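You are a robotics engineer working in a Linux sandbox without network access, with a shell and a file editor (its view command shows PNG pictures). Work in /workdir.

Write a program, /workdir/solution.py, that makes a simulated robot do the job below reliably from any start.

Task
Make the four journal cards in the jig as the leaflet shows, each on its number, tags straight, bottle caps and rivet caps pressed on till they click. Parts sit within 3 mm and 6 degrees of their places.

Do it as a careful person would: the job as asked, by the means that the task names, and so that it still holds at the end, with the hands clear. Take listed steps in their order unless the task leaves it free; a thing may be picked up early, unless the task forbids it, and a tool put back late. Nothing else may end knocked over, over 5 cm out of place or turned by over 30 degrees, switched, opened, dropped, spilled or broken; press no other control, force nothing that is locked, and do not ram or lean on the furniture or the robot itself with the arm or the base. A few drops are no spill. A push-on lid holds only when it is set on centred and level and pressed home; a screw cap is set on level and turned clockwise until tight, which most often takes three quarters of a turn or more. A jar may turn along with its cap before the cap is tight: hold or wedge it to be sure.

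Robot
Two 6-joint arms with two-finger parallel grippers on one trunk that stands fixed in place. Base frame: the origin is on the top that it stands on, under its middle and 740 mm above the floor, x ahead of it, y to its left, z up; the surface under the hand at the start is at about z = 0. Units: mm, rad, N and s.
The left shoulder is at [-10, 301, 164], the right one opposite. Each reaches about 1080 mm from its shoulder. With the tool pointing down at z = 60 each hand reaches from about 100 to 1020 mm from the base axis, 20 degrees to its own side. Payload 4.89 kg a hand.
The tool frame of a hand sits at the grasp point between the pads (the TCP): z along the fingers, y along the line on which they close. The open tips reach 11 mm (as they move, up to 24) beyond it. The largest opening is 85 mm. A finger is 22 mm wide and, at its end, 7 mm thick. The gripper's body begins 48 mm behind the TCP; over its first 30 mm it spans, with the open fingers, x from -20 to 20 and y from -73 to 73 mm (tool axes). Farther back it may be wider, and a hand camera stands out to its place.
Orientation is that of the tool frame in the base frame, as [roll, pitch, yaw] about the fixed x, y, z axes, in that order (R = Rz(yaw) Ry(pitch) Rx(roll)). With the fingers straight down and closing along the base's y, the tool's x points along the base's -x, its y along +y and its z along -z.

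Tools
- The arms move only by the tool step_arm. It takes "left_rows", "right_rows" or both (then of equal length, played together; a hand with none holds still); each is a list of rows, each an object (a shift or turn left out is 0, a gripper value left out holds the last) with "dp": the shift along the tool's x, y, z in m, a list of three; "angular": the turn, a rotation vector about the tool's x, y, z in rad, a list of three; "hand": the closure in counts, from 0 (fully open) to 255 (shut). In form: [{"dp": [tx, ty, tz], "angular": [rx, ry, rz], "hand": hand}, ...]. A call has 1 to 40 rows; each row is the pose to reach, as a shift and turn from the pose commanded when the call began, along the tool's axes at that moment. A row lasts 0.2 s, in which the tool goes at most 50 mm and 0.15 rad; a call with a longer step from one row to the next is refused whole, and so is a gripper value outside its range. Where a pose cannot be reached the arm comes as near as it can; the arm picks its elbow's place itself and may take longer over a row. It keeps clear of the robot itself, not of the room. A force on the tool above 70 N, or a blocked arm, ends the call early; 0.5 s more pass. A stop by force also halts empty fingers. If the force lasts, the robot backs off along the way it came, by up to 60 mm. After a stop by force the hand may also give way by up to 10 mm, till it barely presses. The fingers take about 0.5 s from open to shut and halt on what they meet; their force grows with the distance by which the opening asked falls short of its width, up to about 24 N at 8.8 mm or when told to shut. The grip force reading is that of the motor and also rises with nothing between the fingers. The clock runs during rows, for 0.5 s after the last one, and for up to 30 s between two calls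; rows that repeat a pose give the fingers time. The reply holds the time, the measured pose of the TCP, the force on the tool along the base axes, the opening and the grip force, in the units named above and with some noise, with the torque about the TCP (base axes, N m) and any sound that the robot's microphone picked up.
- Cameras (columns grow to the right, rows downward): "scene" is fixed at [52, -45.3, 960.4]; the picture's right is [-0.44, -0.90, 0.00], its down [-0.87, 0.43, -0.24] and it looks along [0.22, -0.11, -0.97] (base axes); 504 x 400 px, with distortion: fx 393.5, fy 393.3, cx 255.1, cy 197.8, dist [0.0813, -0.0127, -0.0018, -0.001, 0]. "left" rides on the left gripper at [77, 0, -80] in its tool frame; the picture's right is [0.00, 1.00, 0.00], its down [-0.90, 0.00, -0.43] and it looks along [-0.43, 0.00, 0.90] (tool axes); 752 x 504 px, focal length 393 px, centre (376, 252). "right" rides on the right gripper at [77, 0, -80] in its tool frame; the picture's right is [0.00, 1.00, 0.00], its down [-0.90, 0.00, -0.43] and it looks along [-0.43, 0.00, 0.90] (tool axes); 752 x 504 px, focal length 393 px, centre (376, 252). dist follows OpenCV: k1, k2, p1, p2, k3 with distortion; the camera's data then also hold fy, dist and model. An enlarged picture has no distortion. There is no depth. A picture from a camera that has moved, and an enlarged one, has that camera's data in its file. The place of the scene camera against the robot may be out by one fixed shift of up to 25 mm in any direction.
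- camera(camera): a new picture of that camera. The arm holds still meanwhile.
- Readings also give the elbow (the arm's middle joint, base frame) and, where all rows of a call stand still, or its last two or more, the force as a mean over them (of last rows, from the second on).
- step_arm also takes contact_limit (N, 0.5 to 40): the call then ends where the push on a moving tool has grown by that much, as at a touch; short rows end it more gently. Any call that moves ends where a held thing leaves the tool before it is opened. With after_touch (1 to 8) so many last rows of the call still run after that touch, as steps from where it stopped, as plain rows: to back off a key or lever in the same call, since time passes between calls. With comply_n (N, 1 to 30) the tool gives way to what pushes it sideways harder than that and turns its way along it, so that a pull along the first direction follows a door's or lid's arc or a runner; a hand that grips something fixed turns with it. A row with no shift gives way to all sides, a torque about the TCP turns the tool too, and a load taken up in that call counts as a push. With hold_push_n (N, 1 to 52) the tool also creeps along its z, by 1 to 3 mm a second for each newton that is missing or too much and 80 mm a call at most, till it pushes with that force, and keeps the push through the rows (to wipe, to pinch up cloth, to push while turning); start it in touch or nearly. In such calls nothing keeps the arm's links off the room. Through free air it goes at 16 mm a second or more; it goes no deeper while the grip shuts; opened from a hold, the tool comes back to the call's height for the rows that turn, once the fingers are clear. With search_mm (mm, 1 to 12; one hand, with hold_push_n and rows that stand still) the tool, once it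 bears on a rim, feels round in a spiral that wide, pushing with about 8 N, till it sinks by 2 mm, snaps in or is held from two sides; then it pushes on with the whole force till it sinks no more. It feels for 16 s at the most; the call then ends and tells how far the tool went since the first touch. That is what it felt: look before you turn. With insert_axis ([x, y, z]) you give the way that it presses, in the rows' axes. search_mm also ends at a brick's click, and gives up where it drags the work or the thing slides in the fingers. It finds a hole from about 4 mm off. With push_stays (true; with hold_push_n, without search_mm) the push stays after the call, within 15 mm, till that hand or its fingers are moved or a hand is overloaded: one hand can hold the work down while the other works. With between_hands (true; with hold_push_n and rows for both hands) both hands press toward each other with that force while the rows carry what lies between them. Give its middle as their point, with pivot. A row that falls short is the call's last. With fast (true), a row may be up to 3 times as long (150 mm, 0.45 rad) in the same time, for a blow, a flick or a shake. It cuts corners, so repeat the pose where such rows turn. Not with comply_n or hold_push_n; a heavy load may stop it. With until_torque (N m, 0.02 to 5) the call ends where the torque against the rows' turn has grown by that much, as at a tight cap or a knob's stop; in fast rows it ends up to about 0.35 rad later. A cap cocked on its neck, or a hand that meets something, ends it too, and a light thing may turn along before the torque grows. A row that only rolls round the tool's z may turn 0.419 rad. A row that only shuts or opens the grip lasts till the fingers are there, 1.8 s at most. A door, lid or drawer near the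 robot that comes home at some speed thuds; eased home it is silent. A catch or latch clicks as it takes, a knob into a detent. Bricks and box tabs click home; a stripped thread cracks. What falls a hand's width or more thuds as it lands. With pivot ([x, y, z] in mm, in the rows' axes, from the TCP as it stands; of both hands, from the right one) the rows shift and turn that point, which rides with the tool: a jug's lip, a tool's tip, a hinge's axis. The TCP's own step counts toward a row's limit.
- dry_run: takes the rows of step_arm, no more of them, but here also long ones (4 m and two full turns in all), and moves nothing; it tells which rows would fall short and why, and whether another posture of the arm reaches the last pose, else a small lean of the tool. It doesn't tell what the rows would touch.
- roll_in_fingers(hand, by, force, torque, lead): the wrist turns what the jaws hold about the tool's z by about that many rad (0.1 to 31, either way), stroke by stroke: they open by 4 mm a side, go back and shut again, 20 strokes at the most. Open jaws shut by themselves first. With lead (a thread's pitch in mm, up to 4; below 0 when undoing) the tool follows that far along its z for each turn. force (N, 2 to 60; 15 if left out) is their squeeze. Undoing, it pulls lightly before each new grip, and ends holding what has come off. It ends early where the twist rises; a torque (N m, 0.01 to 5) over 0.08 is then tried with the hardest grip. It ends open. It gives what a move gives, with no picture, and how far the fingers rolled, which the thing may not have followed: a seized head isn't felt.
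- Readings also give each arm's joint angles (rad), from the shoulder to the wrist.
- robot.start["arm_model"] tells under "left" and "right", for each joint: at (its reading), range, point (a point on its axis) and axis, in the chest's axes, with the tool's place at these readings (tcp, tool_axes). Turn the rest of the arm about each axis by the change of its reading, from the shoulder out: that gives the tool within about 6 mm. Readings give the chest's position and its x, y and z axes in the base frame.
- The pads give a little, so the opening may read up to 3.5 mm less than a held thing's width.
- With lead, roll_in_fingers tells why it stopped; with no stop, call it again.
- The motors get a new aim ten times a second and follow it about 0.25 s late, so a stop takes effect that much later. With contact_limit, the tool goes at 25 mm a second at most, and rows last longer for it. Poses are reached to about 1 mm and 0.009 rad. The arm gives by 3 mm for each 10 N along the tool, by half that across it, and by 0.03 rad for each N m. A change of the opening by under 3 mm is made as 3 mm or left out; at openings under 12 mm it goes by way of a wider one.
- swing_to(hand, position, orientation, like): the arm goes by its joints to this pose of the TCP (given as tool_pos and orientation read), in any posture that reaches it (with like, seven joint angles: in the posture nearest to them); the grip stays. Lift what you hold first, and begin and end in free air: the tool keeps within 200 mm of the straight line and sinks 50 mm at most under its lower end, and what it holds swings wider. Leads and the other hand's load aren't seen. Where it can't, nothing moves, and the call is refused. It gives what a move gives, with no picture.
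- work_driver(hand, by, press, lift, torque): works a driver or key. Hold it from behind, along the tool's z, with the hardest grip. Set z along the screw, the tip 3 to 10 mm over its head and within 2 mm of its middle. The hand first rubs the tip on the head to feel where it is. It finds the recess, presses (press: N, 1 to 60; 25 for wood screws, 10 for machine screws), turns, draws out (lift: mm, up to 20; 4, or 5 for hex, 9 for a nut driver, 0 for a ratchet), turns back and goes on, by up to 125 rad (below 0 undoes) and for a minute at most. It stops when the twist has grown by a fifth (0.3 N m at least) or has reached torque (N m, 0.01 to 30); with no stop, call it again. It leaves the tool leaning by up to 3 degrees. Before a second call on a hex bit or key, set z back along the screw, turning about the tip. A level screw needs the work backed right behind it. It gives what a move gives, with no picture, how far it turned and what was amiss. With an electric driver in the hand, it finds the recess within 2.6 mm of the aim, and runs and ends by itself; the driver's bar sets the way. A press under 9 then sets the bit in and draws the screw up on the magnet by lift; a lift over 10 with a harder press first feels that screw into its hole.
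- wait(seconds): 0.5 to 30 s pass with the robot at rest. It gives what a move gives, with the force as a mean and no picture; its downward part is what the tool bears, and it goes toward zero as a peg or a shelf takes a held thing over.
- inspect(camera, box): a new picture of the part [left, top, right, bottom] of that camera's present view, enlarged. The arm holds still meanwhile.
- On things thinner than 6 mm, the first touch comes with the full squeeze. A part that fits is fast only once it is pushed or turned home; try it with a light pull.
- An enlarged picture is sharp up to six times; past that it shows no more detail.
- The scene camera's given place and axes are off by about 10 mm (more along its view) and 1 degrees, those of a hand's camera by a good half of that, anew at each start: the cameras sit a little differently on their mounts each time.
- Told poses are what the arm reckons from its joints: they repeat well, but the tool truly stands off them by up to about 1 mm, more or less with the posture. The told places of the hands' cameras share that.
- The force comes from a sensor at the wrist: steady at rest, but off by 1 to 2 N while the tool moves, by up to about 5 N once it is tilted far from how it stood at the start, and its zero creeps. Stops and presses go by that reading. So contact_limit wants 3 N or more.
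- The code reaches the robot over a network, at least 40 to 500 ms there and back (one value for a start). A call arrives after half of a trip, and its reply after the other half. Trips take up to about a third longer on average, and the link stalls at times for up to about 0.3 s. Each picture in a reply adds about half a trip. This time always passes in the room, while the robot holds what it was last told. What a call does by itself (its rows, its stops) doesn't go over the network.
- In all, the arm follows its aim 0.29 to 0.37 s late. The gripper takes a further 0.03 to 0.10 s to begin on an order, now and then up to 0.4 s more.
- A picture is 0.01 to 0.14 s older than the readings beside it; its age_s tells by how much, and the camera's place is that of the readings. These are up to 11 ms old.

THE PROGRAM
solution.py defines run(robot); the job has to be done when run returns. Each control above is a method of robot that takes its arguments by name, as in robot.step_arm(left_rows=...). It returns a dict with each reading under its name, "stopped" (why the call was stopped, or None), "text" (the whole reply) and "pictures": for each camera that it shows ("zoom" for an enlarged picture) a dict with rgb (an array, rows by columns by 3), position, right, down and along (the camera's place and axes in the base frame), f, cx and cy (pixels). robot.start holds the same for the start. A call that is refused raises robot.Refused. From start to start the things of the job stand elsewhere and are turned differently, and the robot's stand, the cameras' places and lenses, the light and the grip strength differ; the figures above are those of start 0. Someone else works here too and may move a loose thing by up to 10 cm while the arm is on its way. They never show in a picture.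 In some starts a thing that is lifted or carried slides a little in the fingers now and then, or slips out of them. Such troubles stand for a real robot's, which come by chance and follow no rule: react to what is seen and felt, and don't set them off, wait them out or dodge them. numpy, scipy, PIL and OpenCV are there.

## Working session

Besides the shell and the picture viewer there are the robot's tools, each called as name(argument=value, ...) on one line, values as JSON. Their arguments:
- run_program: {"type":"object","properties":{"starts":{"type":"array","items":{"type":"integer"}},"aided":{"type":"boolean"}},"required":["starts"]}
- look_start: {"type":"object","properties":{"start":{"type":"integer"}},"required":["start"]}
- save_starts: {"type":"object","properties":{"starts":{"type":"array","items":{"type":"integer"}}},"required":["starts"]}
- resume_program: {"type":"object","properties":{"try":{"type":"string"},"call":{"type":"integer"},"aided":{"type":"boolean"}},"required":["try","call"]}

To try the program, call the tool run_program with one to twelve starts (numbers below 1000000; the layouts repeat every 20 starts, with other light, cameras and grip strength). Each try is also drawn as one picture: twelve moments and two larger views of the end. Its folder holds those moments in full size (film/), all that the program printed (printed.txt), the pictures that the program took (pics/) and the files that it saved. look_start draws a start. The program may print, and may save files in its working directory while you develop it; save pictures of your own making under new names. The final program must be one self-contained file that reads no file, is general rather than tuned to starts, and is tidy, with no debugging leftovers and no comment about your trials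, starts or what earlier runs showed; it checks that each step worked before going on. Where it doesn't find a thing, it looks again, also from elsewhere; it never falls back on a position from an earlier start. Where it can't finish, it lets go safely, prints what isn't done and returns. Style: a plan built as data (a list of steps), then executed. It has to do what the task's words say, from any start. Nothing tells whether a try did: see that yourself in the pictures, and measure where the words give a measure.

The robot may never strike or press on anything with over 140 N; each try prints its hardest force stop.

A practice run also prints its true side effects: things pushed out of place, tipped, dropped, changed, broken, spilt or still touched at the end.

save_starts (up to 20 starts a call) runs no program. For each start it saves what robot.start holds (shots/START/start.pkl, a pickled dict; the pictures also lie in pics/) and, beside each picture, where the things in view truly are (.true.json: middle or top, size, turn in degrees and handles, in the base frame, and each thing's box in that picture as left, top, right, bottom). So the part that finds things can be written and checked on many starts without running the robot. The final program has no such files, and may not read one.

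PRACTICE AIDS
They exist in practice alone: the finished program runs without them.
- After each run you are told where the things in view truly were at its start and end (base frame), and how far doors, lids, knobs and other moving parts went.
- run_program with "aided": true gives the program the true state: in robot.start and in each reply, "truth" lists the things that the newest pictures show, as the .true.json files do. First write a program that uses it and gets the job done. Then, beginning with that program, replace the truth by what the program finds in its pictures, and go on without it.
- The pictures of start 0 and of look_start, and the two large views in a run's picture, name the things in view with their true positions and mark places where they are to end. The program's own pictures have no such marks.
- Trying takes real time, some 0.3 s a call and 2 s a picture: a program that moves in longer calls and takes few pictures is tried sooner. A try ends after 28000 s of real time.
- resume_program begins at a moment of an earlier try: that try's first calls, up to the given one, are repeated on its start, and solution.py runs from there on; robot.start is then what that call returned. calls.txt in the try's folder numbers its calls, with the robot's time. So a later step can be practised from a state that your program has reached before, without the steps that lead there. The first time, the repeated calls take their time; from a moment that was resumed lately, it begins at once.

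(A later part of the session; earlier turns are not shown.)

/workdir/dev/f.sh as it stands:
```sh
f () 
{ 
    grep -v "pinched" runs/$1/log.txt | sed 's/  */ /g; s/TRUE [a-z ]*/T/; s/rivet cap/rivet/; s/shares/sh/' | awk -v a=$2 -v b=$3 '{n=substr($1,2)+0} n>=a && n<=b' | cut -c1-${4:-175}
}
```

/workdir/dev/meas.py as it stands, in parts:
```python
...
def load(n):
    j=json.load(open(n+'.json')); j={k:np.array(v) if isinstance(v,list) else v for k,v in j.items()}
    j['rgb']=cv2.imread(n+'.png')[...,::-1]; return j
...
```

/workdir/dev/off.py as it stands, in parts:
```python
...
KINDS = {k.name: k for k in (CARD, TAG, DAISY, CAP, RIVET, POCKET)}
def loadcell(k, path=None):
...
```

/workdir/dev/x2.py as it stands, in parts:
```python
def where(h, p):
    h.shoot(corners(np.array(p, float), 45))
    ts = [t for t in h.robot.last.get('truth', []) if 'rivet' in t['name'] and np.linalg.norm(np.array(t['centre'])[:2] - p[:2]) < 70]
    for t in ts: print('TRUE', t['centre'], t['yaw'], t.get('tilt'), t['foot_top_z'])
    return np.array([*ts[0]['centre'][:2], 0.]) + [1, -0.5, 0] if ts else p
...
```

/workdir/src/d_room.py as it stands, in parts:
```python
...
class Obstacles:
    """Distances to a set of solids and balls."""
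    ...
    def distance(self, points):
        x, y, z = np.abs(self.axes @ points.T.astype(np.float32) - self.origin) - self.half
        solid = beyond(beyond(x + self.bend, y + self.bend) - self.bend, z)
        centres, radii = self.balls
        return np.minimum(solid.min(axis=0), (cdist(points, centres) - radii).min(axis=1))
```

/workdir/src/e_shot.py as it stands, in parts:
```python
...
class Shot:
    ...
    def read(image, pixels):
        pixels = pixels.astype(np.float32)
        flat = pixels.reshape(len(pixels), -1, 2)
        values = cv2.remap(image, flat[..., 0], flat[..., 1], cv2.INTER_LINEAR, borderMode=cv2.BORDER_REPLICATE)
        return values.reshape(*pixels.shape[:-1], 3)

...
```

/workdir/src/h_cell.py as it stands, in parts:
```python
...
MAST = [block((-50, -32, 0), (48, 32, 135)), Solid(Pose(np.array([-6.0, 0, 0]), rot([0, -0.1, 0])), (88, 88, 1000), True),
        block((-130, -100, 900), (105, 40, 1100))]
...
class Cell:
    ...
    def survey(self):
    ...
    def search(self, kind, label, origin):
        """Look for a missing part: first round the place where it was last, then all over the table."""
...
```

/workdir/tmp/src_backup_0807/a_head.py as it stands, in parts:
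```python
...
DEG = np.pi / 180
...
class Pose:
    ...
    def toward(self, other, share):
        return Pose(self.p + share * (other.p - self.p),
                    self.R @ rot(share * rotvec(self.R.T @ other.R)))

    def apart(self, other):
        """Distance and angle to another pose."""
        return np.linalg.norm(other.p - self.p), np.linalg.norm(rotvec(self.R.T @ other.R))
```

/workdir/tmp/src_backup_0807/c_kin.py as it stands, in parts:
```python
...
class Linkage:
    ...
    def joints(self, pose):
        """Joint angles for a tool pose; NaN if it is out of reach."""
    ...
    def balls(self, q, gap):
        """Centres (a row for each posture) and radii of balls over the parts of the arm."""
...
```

resume_program(try="029_start15", call=499)

```text
start 15: the program ran to its end; ended at 788 s after 177 calls; force stops 0; side effects: none; picture: runs/031_start15/film.png
truly, at the start (base frame, mm): number eight card middle [350.0, 156.0, 23.0], turned -91.0 degrees; yellow daisy middle [301.0, -323.0, 19.0], turned -92.0 degrees; wish tag middle [418.0, 144.0, 19.0], turned -91.0 degrees; number five card middle [264.0, 157.0, 23.0], turned -91.0 degrees; white daisy middle [437.0, -329.0, 19.0], turned -92.0 degrees; wish tag middle [416.0, 54.0, 19.0], turned -91.0 degrees; number three card middle [348.0, 44.0, 23.0], turned -91.0 degrees; orange daisy middle [233.0, -321.0, 19.0], turned -92.0 degrees; wish tag middle [468.0, 143.0, 19.0], turned -91.0 degrees; number nine card middle [262.0, 45.0, 23.0], turned -91.0 degrees; pink daisy middle [369.0, -326.0, 19.0], turned -92.0 degrees; wish tag middle [466.0, 53.0, 19.0], turned -91.0 degrees; navy bottle cap middle [231.0, -387.0, 19.0], turned -92.0 degrees; brass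 rivet cap middle [612.0, -435.0, 5.0], turned 159.0 degrees; navy bottle cap middle [299.0, -389.0, 19.0], turned -92.0 degrees; brass rivet cap middle [226.0, -210.0, 5.0], turned 42.0 degrees
truly, at the end (base frame, mm): number eight card middle [382.0, -105.0, 26.0], turned -90.0 degrees; yellow daisy middle [382.0, -84.0, 25.0], turned -89.0 degrees; wish tag middle [274.0, -128.0, 25.0], turned -90.0 degrees; number five card middle [381.0, -215.0, 26.0], turned -90.0 degrees; white daisy middle [381.0, -195.0, 25.0], turned -89.0 degrees; wish tag middle [367.0, -127.0, 25.0], turned -91.0 degrees; number three card middle [289.0, -104.0, 26.0], turned -90.0 degrees; orange daisy middle [289.0, -85.0, 25.0], turned -90.0 degrees; wish tag middle [274.0, -237.0, 25.0], turned -92.0 degrees; number nine card middle [290.0, -214.0, 26.0], turned -90.0 degrees; pink daisy middle [289.0, -195.0, 25.0], turned -89.0 degrees; wish tag middle [366.0, -238.0, 25.0], turned -89.0 degrees; navy bottle cap middle [290.0, -194.0, 30.0], turned -91.0 degrees; brass rivet cap middle [612.0, -435.0, 5.0], turned 159.0 degrees; navy bottle cap middle [289.0, -84.0, 30.0], turned -88.0 degrees; brass rivet cap middle [367.0, -116.0, 31.0], turned -49.0 degrees
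['stopped', 'text', 'time_s', 'left_tool_pos', 'left_orientation', 'left_force', 'left_moment', 'left_finger_gap', 'left_finger_force', 'left_joint angles', 'left_elbow', 'right_tool_pos', 'right_orientation', 'right_force', 'right_moment', 'right_finger_gap', 'right_finger_force', 'right_joint angles', 'right_elbow', 'chest position', 'chest axes', '5.74 times; it has an f, cx and cy of its own', 'pictures', 'arm_model']
```

```bash
cd /workdir && cat > dev/t_n.py <<'E'
exec(open('/workdir/dev/off.py').read())
import re
cell = loadcell(15, 'runs/029_start15/survey.pkl'); hand = cell.hands[1]
data = []
for side, p, R, tp, tR, text in pickle.load(open('runs/031_start15/dry.pkl', 'rb')):
    P, T = Pose(p, R), Pose(tp, tR); m = re.search(r'short: row 3 \(row 3: (.*?); short by ([\d.]+)', text)
    if not m or 'body' not in m.group(1): continue
    Q = P.toward(T, 1 - float(m.group(2)) / P.apart(T)[0])
    q = hand.arm.joints(Q)
    if np.isnan(q[0]): continue
    B = hand.arm.balls(q, 21)
    c = np.vstack([B[n][0][0] for n in ('body', 'fingers')]); r = np.concatenate([B[n][1] for n in ('body', 'fingers')])
    mast = (Obstacles(MAST, (np.array([[9e3,0,0]]), 1)).distance(B['arm'][0][0]) - B['arm'][1]).min()
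    data.append((Q, c, r, mast))
print(len(data), hand.arm.base, cell.hands[0].arm.base)
for Q, c, r, mast in sorted(data, key=lambda d: d[0].p[2])[::2]:
    rad = np.hypot(c[:, 0] - 60, c[:, 1] + 420) - r; k = rad.argmin()
    lo = np.where(c[:, 2] - r < 100, rad, 999); j = lo.argmin()
    print(Q.p.round(), f'lean {180-Q.tilt/DEG:.0f} az {np.arctan2(Q.p[1]+420, Q.p[0]-60)/DEG:.0f} | min radial {rad[k]:.0f} z {c[k,2]:.0f} ball {k} | low {lo[j]:.0f} z {c[j,2]:.0f} ball {j} | mast {mast:.0f}')
E
python dev/t_n.py | head -60
```

```text
93 [ 59.9 419.9 164. ] [  59.9 -420.1  164. ]
[ 131. -353.   15.] lean 51 az 43 | min radial 71 z 8 ball 66 | low 71 z 8 ball 66 | mast 64
[ 153. -387.   16.] lean 42 az 19 | min radial 75 z 5 ball 65 | low 75 z 5 ball 65 | mast 49
[ 171. -436.   19.] lean 24 az -8 | min radial 89 z 2 ball 48 | low 89 z 2 ball 48 | mast 17
[ 168. -420.   20.] lean 35 az -0 | min radial 81 z 7 ball 48 | low 81 z 7 ball 48 | mast 38
[ 172. -409.   22.] lean 18 az 5 | min radial 83 z 118 ball 8 | low 94 z 2 ball 65 | mast 12
[ 140. -348.   23.] lean 38 az 42 | min radial 84 z 11 ball 65 | low 84 z 11 ball 65 | mast 53
[ 155. -385.   24.] lean 50 az 20 | min radial 75 z 17 ball 47 | low 75 z 17 ball 47 | mast 62
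[ 172. -415.   24.] lean 54 az 3 | min radial 81 z 19 ball 48 | low 81 z 19 ball 48 | mast 64
[ 131. -325.   26.] lean 45 az 53 | min radial 88 z 16 ball 66 | low 88 z 16 ball 66 | mast 64
[ 166. -406.   26.] lean 34 az 8 | min radial 81 z 12 ball 48 | low 81 z 12 ball 48 | mast 42
[ 158. -354.   29.] lean 40 az 34 | min radial 89 z 17 ball 48 | low 89 z 17 ball 48 | mast 53
[ 155. -368.   30.] lean 40 az 29 | min radial 82 z 19 ball 66 | low 82 z 19 ball 66 | mast 54
[ 162. -372.   31.] lean 25 az 25 | min radial 89 z 14 ball 48 | low 89 z 14 ball 48 | mast 36
[ 159. -368.   33.] lean 27 az 28 | min radial 91 z 17 ball 47 | low 91 z 17 ball 47 | mast 40
[ 147. -340.   35.] lean 29 az 43 | min radial 92 z 19 ball 66 | low 92 z 19 ball 66 | mast 44
[ 166. -380.   36.] lean 44 az 21 | min radial 85 z 26 ball 48 | low 85 z 26 ball 48 | mast 62
[ 179. -422.   36.] lean 36 az -1 | min radial 96 z 23 ball 47 | low 96 z 23 ball 47 | mast 35
[ 179. -393.   36.] lean 54 az 13 | min radial 92 z 31 ball 48 | low 92 z 31 ball 48 | mast 73
[ 146. -321.   37.] lean 55 az 49 | min radial 104 z 33 ball 48 | low 104 z 33 ball 48 | mast 75
[ 164. -362.   38.] lean 37 az 29 | min radial 94 z 26 ball 48 | low 94 z 26 ball 48 | mast 57
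[ 150. -341.   39.] lean 31 az 41 | min radial 93 z 24 ball 66 | low 93 z 24 ball 66 | mast 48
[ 168. -377.   39.] lean 32 az 22 | min radial 89 z 25 ball 48 | low 89 z 25 ball 48 | mast 47
[ 179. -404.   41.] lean 34 az 8 | min radial 92 z 27 ball 48 | low 92 z 27 ball 48 | mast 48
[ 174. -396.   42.] lean 25 az 12 | min radial 97 z 25 ball 47 | low 97 z 25 ball 47 | mast 32
[ 163. -353.   43.] lean 44 az 33 | min radial 96 z 33 ball 66 | low 96 z 33 ball 66 | mast 67
[ 172. -377.   43.] lean 51 az 21 | min radial 94 z 36 ball 47 | low 94 z 36 ball 47 | mast 71
[ 178. -389.   44.] lean 53 az 15 | min radial 93 z 38 ball 48 | low 93 z 38 ball 48 | mast 73
[ 165. -345.   46.] lean 45 az 35 | min radial 104 z 37 ball 47 | low 104 z 37 ball 47 | mast 72
[ 162. -352.   49.] lean 38 az 34 | min radial 98 z 37 ball 66 | low 98 z 37 ball 66 | mast 60
[ 161. -370.   49.] lean 23 az 26 | min radial 88 z 32 ball 66 | low 88 z 32 ball 66 | mast 27
[ 181. -395.   50.] lean 31 az 12 | min radial 102 z 35 ball 65 | low 102 z 35 ball 65 | mast 41
[ 184. -415.   52.] lean 22 az 3 | min radial 100 z 149 ball 6 | low 100 z 34 ball 48 | mast 28
[ 162. -351.   55.] lean 34 az 34 | min radial 100 z 41 ball 65 | low 100 z 41 ball 65 | mast 56
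[ 184. -415.   57.] lean 24 az 2 | min radial 100 z 40 ball 48 | low 100 z 40 ball 48 | mast 31
[ 155. -344.   59.] lean 24 az 39 | min radial 98 z 41 ball 66 | low 98 z 41 ball 66 | mast 42
[ 173. -385.   60.] lean 22 az 17 | min radial 96 z 157 ball 8 | low 99 z 42 ball 65 | mast 30
[ 183. -400.   61.] lean 50 az 9 | min radial 96 z 54 ball 48 | low 96 z 54 ball 48 | mast 68
[ 180. -405.   62.] lean 20 az 7 | min radial 97 z 159 ball 6 | low 103 z 43 ball 47 | mast 23
[ 170. -376.   64.] lean 36 az 22 | min radial 92 z 51 ball 48 | low 92 z 51 ball 48 | mast 55
[ 189. -431.   65.] lean 24 az -5 | min radial 104 z 47 ball 48 | low 104 z 47 ball 48 | mast 29
[ 169. -377.   66.] lean 31 az 21 | min radial 90 z 51 ball 48 | low 90 z 51 ball 48 | mast 48
[ 186. -401.   66.] lean 36 az 9 | min radial 102 z 53 ball 66 | low 102 z 53 ball 66 | mast 39
[ 185. -411.   68.] lean 32 az 4 | min radial 99 z 53 ball 48 | low 99 z 53 ball 48 | mast 45
[ 169. -374.   68.] lean 35 az 23 | min radial 96 z 55 ball 47 | low 96 z 55 ball 47 | mast 53
[ 157. -345.   70.] lean 30 az 38 | min radial 97 z 54 ball 66 | low 97 z 54 ball 66 | mast 50
[ 186. -409.   71.] lean 44 az 5 | min radial 99 z 61 ball 48 | low 99 z 61 ball 48 | mast 58
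[ 170. -364.   74.] lean 57 az 27 | min radial 96 z 70 ball 66 | low 96 z 70 ball 66 | mast 78
```

```bash
cd /workdir && cat > dev/t_g.py <<'E'
exec(open('/workdir/dev/off.py').read())
import collections
for run in sys.argv[2:]:
    st = pickle.load(open(f'runs/{run}/state.pkl', 'rb'))
    by = collections.defaultdict(list)
    for name, sh, slack, p, R, r, who in st['fits']:
        if who == 'gauge' or (who == 'new' and 0): by[sh[0]].append((name, p, R, r))
    for i, fs in by.items():
        if sys.argv[1] not in fs[0][0]: continue
        d = st['shots'][i]; T = Pose(*d['tool']); exp = Pose(*d['load'][1:])
        ts = [t for t in d['truth'] or [] if 'centre' in t and fs[0][0] in t['name'] and np.linalg.norm(t['centre'] - exp.p) < 15]
        print(run[4:], i, ' | '.join(f'{r:.2f} d {T.R.T @ (p - exp.p)} tilt {Pose(p,R).tilt/DEG:.0f}' for n, p, R, r in fs), 'TRUE', ts and ((T.R.T @ (ts[0]['centre'] - (exp @ [0,0,KINDS[fs[0][0]].height/2]))).round(1), ts[0].get('tilt')))
E
python dev/t_g.py bottle 029_start{3,4,10,12,13,16,6,7} | cut -c1-170; python dev/t_g.py tag 029_start13 | cut -c1-170
```

```text
start3 88 0.66 d [-0.22 -0.54  0.  ] tilt 0 | 0.90 d [ 0.06 -0.91 -0.36] tilt 4 TRUE []
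start3 93 0.59 d [-2.33 -0.2   0.  ] tilt 0 | 0.90 d [-0.64 -0.66 -1.89] tilt 4 TRUE (array([-1.1,  0.2, -2. ]), 3)
start3 101 0.86 d [ 0.41 -0.03 -0.  ] tilt 0 TRUE (array([-1.2,  0.3,  0. ]), 1)
start3 106 0.62 d [-0.57 -0.71  0.  ] tilt 0 | 0.86 d [-0.29 -1.18 -0.48] tilt 5 TRUE (array([-1.6, -1. , -0.3]), 5)
start4 69 0.73 d [-0.28 -0.33  0.  ] tilt 0 | 0.92 d [-0.02 -0.69 -0.43] tilt 3 TRUE []
start4 79 0.90 d [-1.25 -0.72  0.01] tilt 0 TRUE []
start4 84 0.78 d [-1.11 -0.66 -0.01] tilt 0 TRUE (array([ 0.2, -0.1, -0.4]), 0)
start4 89 0.72 d [-0.61 -0.14  0.06] tilt 0 | 0.88 d [ 0.66 -0.27 -1.41] tilt 2 TRUE (array([-0.3,  0.7, -0.7]), 2)
start4 108 0.77 d [-0.6  -0.01 -0.  ] tilt 0 TRUE (array([-1.2, -0.2, -0.7]), 3)
start10 69 0.77 d [-0.75 -0.13 -0.01] tilt 0 TRUE []
start10 74 0.83 d [-0.27  0.15 -0.  ] tilt 0 TRUE (array([-0.7,  0.3, -0. ]), 1)
start10 79 0.83 d [-0.37  0.24  0.04] tilt 0 TRUE (array([-0.4, -0.1,  0.5]), 1)
start10 87 0.83 d [-0.37  0.31  0.04] tilt 0 TRUE (array([-0.7, -0.2, -0.1]), 1)
start10 92 0.68 d [-0.64 -0.12 -0.07] tilt 0 | 0.89 d [-0.08  0.28 -0.77] tilt 4 TRUE []
start12 69 0.49 d [-0.8  -0.73  0.  ] tilt 0 | 0.87 d [ 0.01 -1.49 -1.12] tilt 7 TRUE (array([-0.8, -0. , -0.5]), 7)
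start12 77 0.78 d [-0.77  0.7   0.01] tilt 0 TRUE (array([-2.2, -0.7, -0.2]), 3)
start12 82 0.59 d [-0.59 -0.61  0.06] tilt 0 | 0.83 d [-0.21 -1.13 -0.65] tilt 5 TRUE []
start12 87 0.62 d [-1.18 -0.64  0.  ] tilt 0 | 0.91 d [-0.23 -1.15 -1.27] tilt 6 TRUE (array([-1.9,  0.4, -0.9]), 6)
start12 92 0.57 d [-0.29 -1.16  0.04] tilt 0 | 0.89 d [ 0.26 -1.59 -0.81] tilt 6 TRUE (array([-0.6, -0.4, -0.7]), 6)
start13 69 0.85 d [-0.88 -0.25  0.  ] tilt 0 TRUE []
start13 74 0.67 d [-0.96 -0.38  0.  ] tilt 0 | 0.87 d [-0.39 -0.51 -0.84] tilt 3 TRUE []
start13 82 0.67 d [-1.12  0.39  0.  ] tilt 0 | 0.90 d [ 0.89  0.18 -2.35] tilt 0 TRUE []
start13 90 0.80 d [-0.65 -0.45  0.  ] tilt 0 TRUE []
start13 95 0.73 d [-0.3   0.4   0.03] tilt 0 | 0.89 d [ 0.66  0.13 -1.18] tilt 3 TRUE (array([-0.3,  0.7, -0.1]), 3)
start13 103 0.78 d [-0.67 -0.03  0.07] tilt 0 TRUE (array([-0.6, -0.6, -0.1]), 3)
start13 108 0.74 d [-1.05  0.05 -0.11] tilt 0 | 0.84 d [-0.52 -0.1  -0.81] tilt 3 TRUE (array([ 0.2, -0. , -0.9]), 2)
start16 69 0.81 d [-0.77 -0.26 -0.  ] tilt 0 TRUE []
start16 74 0.81 d [-0.37 -0.09 -0.  ] tilt 0 TRUE []
start16 79 0.75 d [-0.86 -0.02 -0.  ] tilt 0 | 0.91 d [ 0.1  -0.4  -1.23] tilt 3 TRUE (array([-0.3,  0.4, -0.3]), 2)
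start16 87 0.63 d [-0.58  0.79  0.  ] tilt 0 | 0.87 d [ 0.37  1.24 -1.15] tilt 5 TRUE (array([-0.6,  0.5, -0.9]), 5)
start16 92 0.73 d [-0.79 -0.01  0.09] tilt 0 | 0.91 d [-0.44 -0.26 -0.46] tilt 3 TRUE (array([-1.3,  0. ,  0.1]), 3)
start6 69 0.68 d [-1.02  0.32  0.  ] tilt 0 | 0.87 d [-0.01  0.57 -1.09] tilt 4 TRUE []
start6 74 0.66 d [-0.22 -0.36  0.  ] tilt 0 | 0.92 d [ 0.35 -0.74 -0.66] tilt 4 TRUE []
start6 79 0.59 d [-0.92 -0.56 -0.  ] tilt 0 | 0.92 d [-0.06 -0.84 -0.97] tilt 5 TRUE (array([-0.8,  0.3, -0.3]), 4)
start6 84 0.71 d [-0.93 -0.02  0.3 ] tilt 0 | 0.89 d [-0.79 -0.2   0.09] tilt 3 TRUE (array([-1.7,  0.1, -0.1]), 2)
start7 69 0.86 d [-0.26  0.15 -0.  ] tilt 0 TRUE []
start7 74 0.63 d [-1.04  0.37  0.  ] tilt 0 | 0.88 d [-0.29  0.91 -1.11] tilt 5 TRUE (array([ 1. ,  0.2, -1.2]), 5)
start7 79 0.71 d [-0.21  0.46 -0.  ] tilt 0 | 0.86 d [ 0.04  1.05 -0.6 ] tilt 5 TRUE (array([ 1.1,  0.2, -0.2]), 5)
start7 84 0.77 d [-1.   -0.35  0.11] tilt 0 TRUE []
start13 113 0.84 d [-0.32 -0.77  0.  ] tilt 0 TRUE (array([ 0.3, -0.5,  0. ]), 0)
start13 118 0.85 d [ 0.94 -0.63 -0.  ] tilt 0 TRUE (array([ 0.4, -0.8,  0.7]), 0)
start13 123 0.67 d [ 0.41 -1.06 -0.13] tilt 0 | 0.89 d [ 1.09 -1.17 -1.02] tilt 2 TRUE (array([ 0.5, -0.8, -0.6]), 2)
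start13 128 0.69 d [-0.2  -0.79  0.02] tilt 0 | 0.88 d [ 2.47 -0.79 -3.59] tilt 4 TRUE (array([ 0.1, -0. , -0.6]), 4)
start13 136 0.63 d [ 0.84 -0.26  0.09] tilt 0 | 0.77 d [-0.26 -0.44  2.3 ] tilt 2 TRUE (array([-0.8, -0.5,  2.5]), 2)
```

```bash
cd /workdir && for k in 4 6 7 10 13 16; do grep -B2 "did not settle" runs/029_start$k/log.txt | grep -v "^--\|TROUBLE" | sed 's/  */ /g; s/TRUE [a-z ]*/T/' | cut -c1-190; done; . dev/f.sh; f 029_start10 540 560 200 | grep -v "locate"; f 029_start7 505 530 200
```

```text
[325 542s] locate True card 9 [ 289.77 -213.34 20. ] yaw -89.7 tilt 0.0 was [ 289.86 -213.74 20. ] shares [0.85, 0.85, 0.52] 8 shots [90, 91] T[289.0, -214.0, 26.0] yaw -90.0 tilt 0
[325 542s] seated False [-2.23 1.04 0. ] yaw 0.4 tilt 0.0 share 0.3 shot 91 T[289.0, -214.0, 26.0] yaw -90.0 tilt 0
[681 1214s] locate True card 8 [ 381.81 -103.08 20. ] yaw -90.0 tilt 0.0 was [ 381.6 -102.86 20. ] shares [0.88, 0.88] 2 shots [180, 181] T[381.0, -104.0, 26.0] yaw -90.0 tilt 0
[681 1214s] seated False [-2.98 0.39 -0. ] yaw 0.3 tilt 0.0 share 0.88 shot 181 T[381.0, -104.0, 26.0] yaw -90.0 tilt 0
[732 1293s] locate True card 5 [ 381.05 -213.83 20. ] yaw -89.9 tilt 0.0 was [ 381.2 -213.65 20. ] shares [0.84, 0.84, 0.58] 12 shots [195, 196] T[382.0, -215.0, 26.0] yaw -90.0 tilt 0
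[732 1293s] seated False [-1.9 0.37 -0. ] yaw 0.3 tilt 0.0 share 0.26 shot 196 T[382.0, -215.0, 26.0] yaw -90.0 tilt 0
[766 1352s] locate True card 3 [ 288.84 -103.04 20. ] yaw -90.0 tilt 0.0 was [ 289.15 -103.88 20. ] shares [0.8, 0.8, 0.62] 12 shots [205, 206] T[289.0, -104.0, 26.0] yaw -90.0 tilt 0
[766 1352s] seated False [-2.91 -0.13 0. ] yaw 0.0 tilt 0.0 share 0.62 shot 206 T[289.0, -104.0, 26.0] yaw -90.0 tilt 0
[525 951s] locate True card 8 [ 381.91 -103.06 20. ] yaw -89.9 tilt 0.0 was [ 381.38 -103.21 20. ] shares [0.92, 0.92] 2 shots [134, 135] T[381.0, -104.0, 26.0] yaw -90.0 tilt 0
[525 951s] seated False [-1.88 0.02 -0. ] yaw 0.2 tilt 0.0 share 0.92 shot 135 T[381.0, -104.0, 26.0] yaw -90.0 tilt 0
[569 979s] locate True tag [ 366.48 -240.62 23. ] yaw -89.7 tilt 0.0 was [ 365.76 -237.74 23. ] shares [0.82, 0.82, 0.55] 14 shots [147, 148] T[366.0, -238.0, 25.0] yaw -90.0 tilt 0
[569 979s] seated False [ 2.03 -0.02 0. ] yaw 0.2 tilt 0.0 share 0.18 shot 148 T[366.0, -238.0, 25.0] yaw -90.0 tilt 0
[599 1256s] locate True tag [ 274.99 -428.75 23. ] yaw -90.0 tilt 0.0 was [ 273.88 -426.19 23. ] shares [0.88, 0.88] 2 shots [153, 154] T[274.0, -428.0, 25.0] yaw -90.0 tilt 0
[599 1256s] seated False [ 1.84 -0.02 -0. ] yaw -0.1 tilt 0.0 share 0.88 shot 154 T[274.0, -428.0, 25.0] yaw -90.0 tilt 0
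[516 996s] locate True tag [ 274.23 -538.45 23. ] yaw -90.5 tilt 0.0 was [ 274.22 -538.4 23. ] shares [0.94, 0.94] 2 shots [138, 139] T[274.0, -538.0, 25.0] yaw -91.0 tilt 0
[516 996s] seated False [ 1.75 0.56 -0. ] yaw -0.6 tilt 0.0 share 0.94 shot 139 T[274.0, -538.0, 25.0] yaw -91.0 tilt 0
[595 1155s] locate True tag [ 366.34 -238.01 23. ] yaw -89.7 tilt 0.0 was [ 367.04 -237.53 23. ] shares [0.88, 0.88] 2 shots [150, 151] T[366.0, -238.0, 25.0] yaw -90.0 tilt 0
[595 1155s] seated False [ 1.87 -0.07 0. ] yaw 0.3 tilt 0.0 share 0.88 shot 151 T[366.0, -238.0, 25.0] yaw -90.0 tilt 0
[540 1104s] heard snap
[540 1104s] feel 20 True settled [-0.14 -0.02 -0.03] 1 end [-0.04 -1.22 12.67] z 59.7 F [0.2 0.9 2.5]
[541 1106s] == rivet on card 9 
[548 1129s] choose right cost 4.7 lean 0 cam down yaw 150 depth -0.0 grounded direct [ 636.71 -728.08 -0. ] cpu 1.4
[550 1135s] !! TROUBLE Trouble the right arm has no free way | gap 21.1 at [ 638.5 -729.4 192.2]
[550 1135s] choose right cost 5.6 lean 0 cam up yaw -50 depth -0.0 grounded direct [ 636.71 -728.08 -0. ] cpu 1.5
[556 1154s] feel 4 True settled [0.09 0.38 1.21] 1 end [0.39 0.28 3.61] z 23.9 F [0.4 0.3 1. ]
[507 832s] heard snap
[507 832s] feel 20 True settled [-0.21 -0.06 -0.83] 1 end [-0.01 -1.06 12.97] z 60.0 F [-0.4 -0.7 2.5]
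[508 834s] == rivet on card 9 
[512 841s] locate True rivet [ 444.09 -525.49 -0. ] yaw -0.4 tilt 0.0 was [ 444.28 -520.64 4. ] sh [0.91, 0.91, 0.65] 28 shots [127, 128] T[445.0, -525.0, 5.0] yaw 75.0 tilt 0
[512 841s] choose left cost 4.1 lean 50 cam up yaw 1 depth 14.6 HAUL [-56.38 20.52 0. ] [ 444.09 -525.49 -0. ] cpu 10.9
[516 858s] locate True rivet [ 444.4 -524.91 0. ] yaw -0.4 tilt 0.0 was [ 444.09 -525.49 -0. ] sh [0.92, 0.92, 0.84] 28 shots [129, 130] T[445.0, -525.0, 5.0] yaw 75.0 tilt 0
[518 863s] feel 4 True settled [-0.28 -0.02 -0.67] 1 end [-0.38 -0.22 3.33] z 32.2 F [-4.4 2.2 3.6]
[521 870s] dragged [-56.38 20.52 0. ] to [ 387.83 -504.23 0. ]
[525 878s] locate False rivet [ 387.83 -504.23 0. ] yaw -0.4 tilt 0.0 was [ 387.83 -504.23 0. ] sh [0.36, 0.33, 0.33] 236 shots [131, 132] T[419.0, -516.0, 5.0] yaw 75.0 tilt 0
[525 878s] !! TROUBLE Trouble the rivet is not where it was | gap 85.0 at [ 387.4 -435.5 137.6]
[527 892s] search found rivet [ 418.02 -516.2 2. ] yaw -1.7 tilt 0.0 T[419.0, -516.0, 5.0] yaw 75.0 tilt 0 shot 133
```

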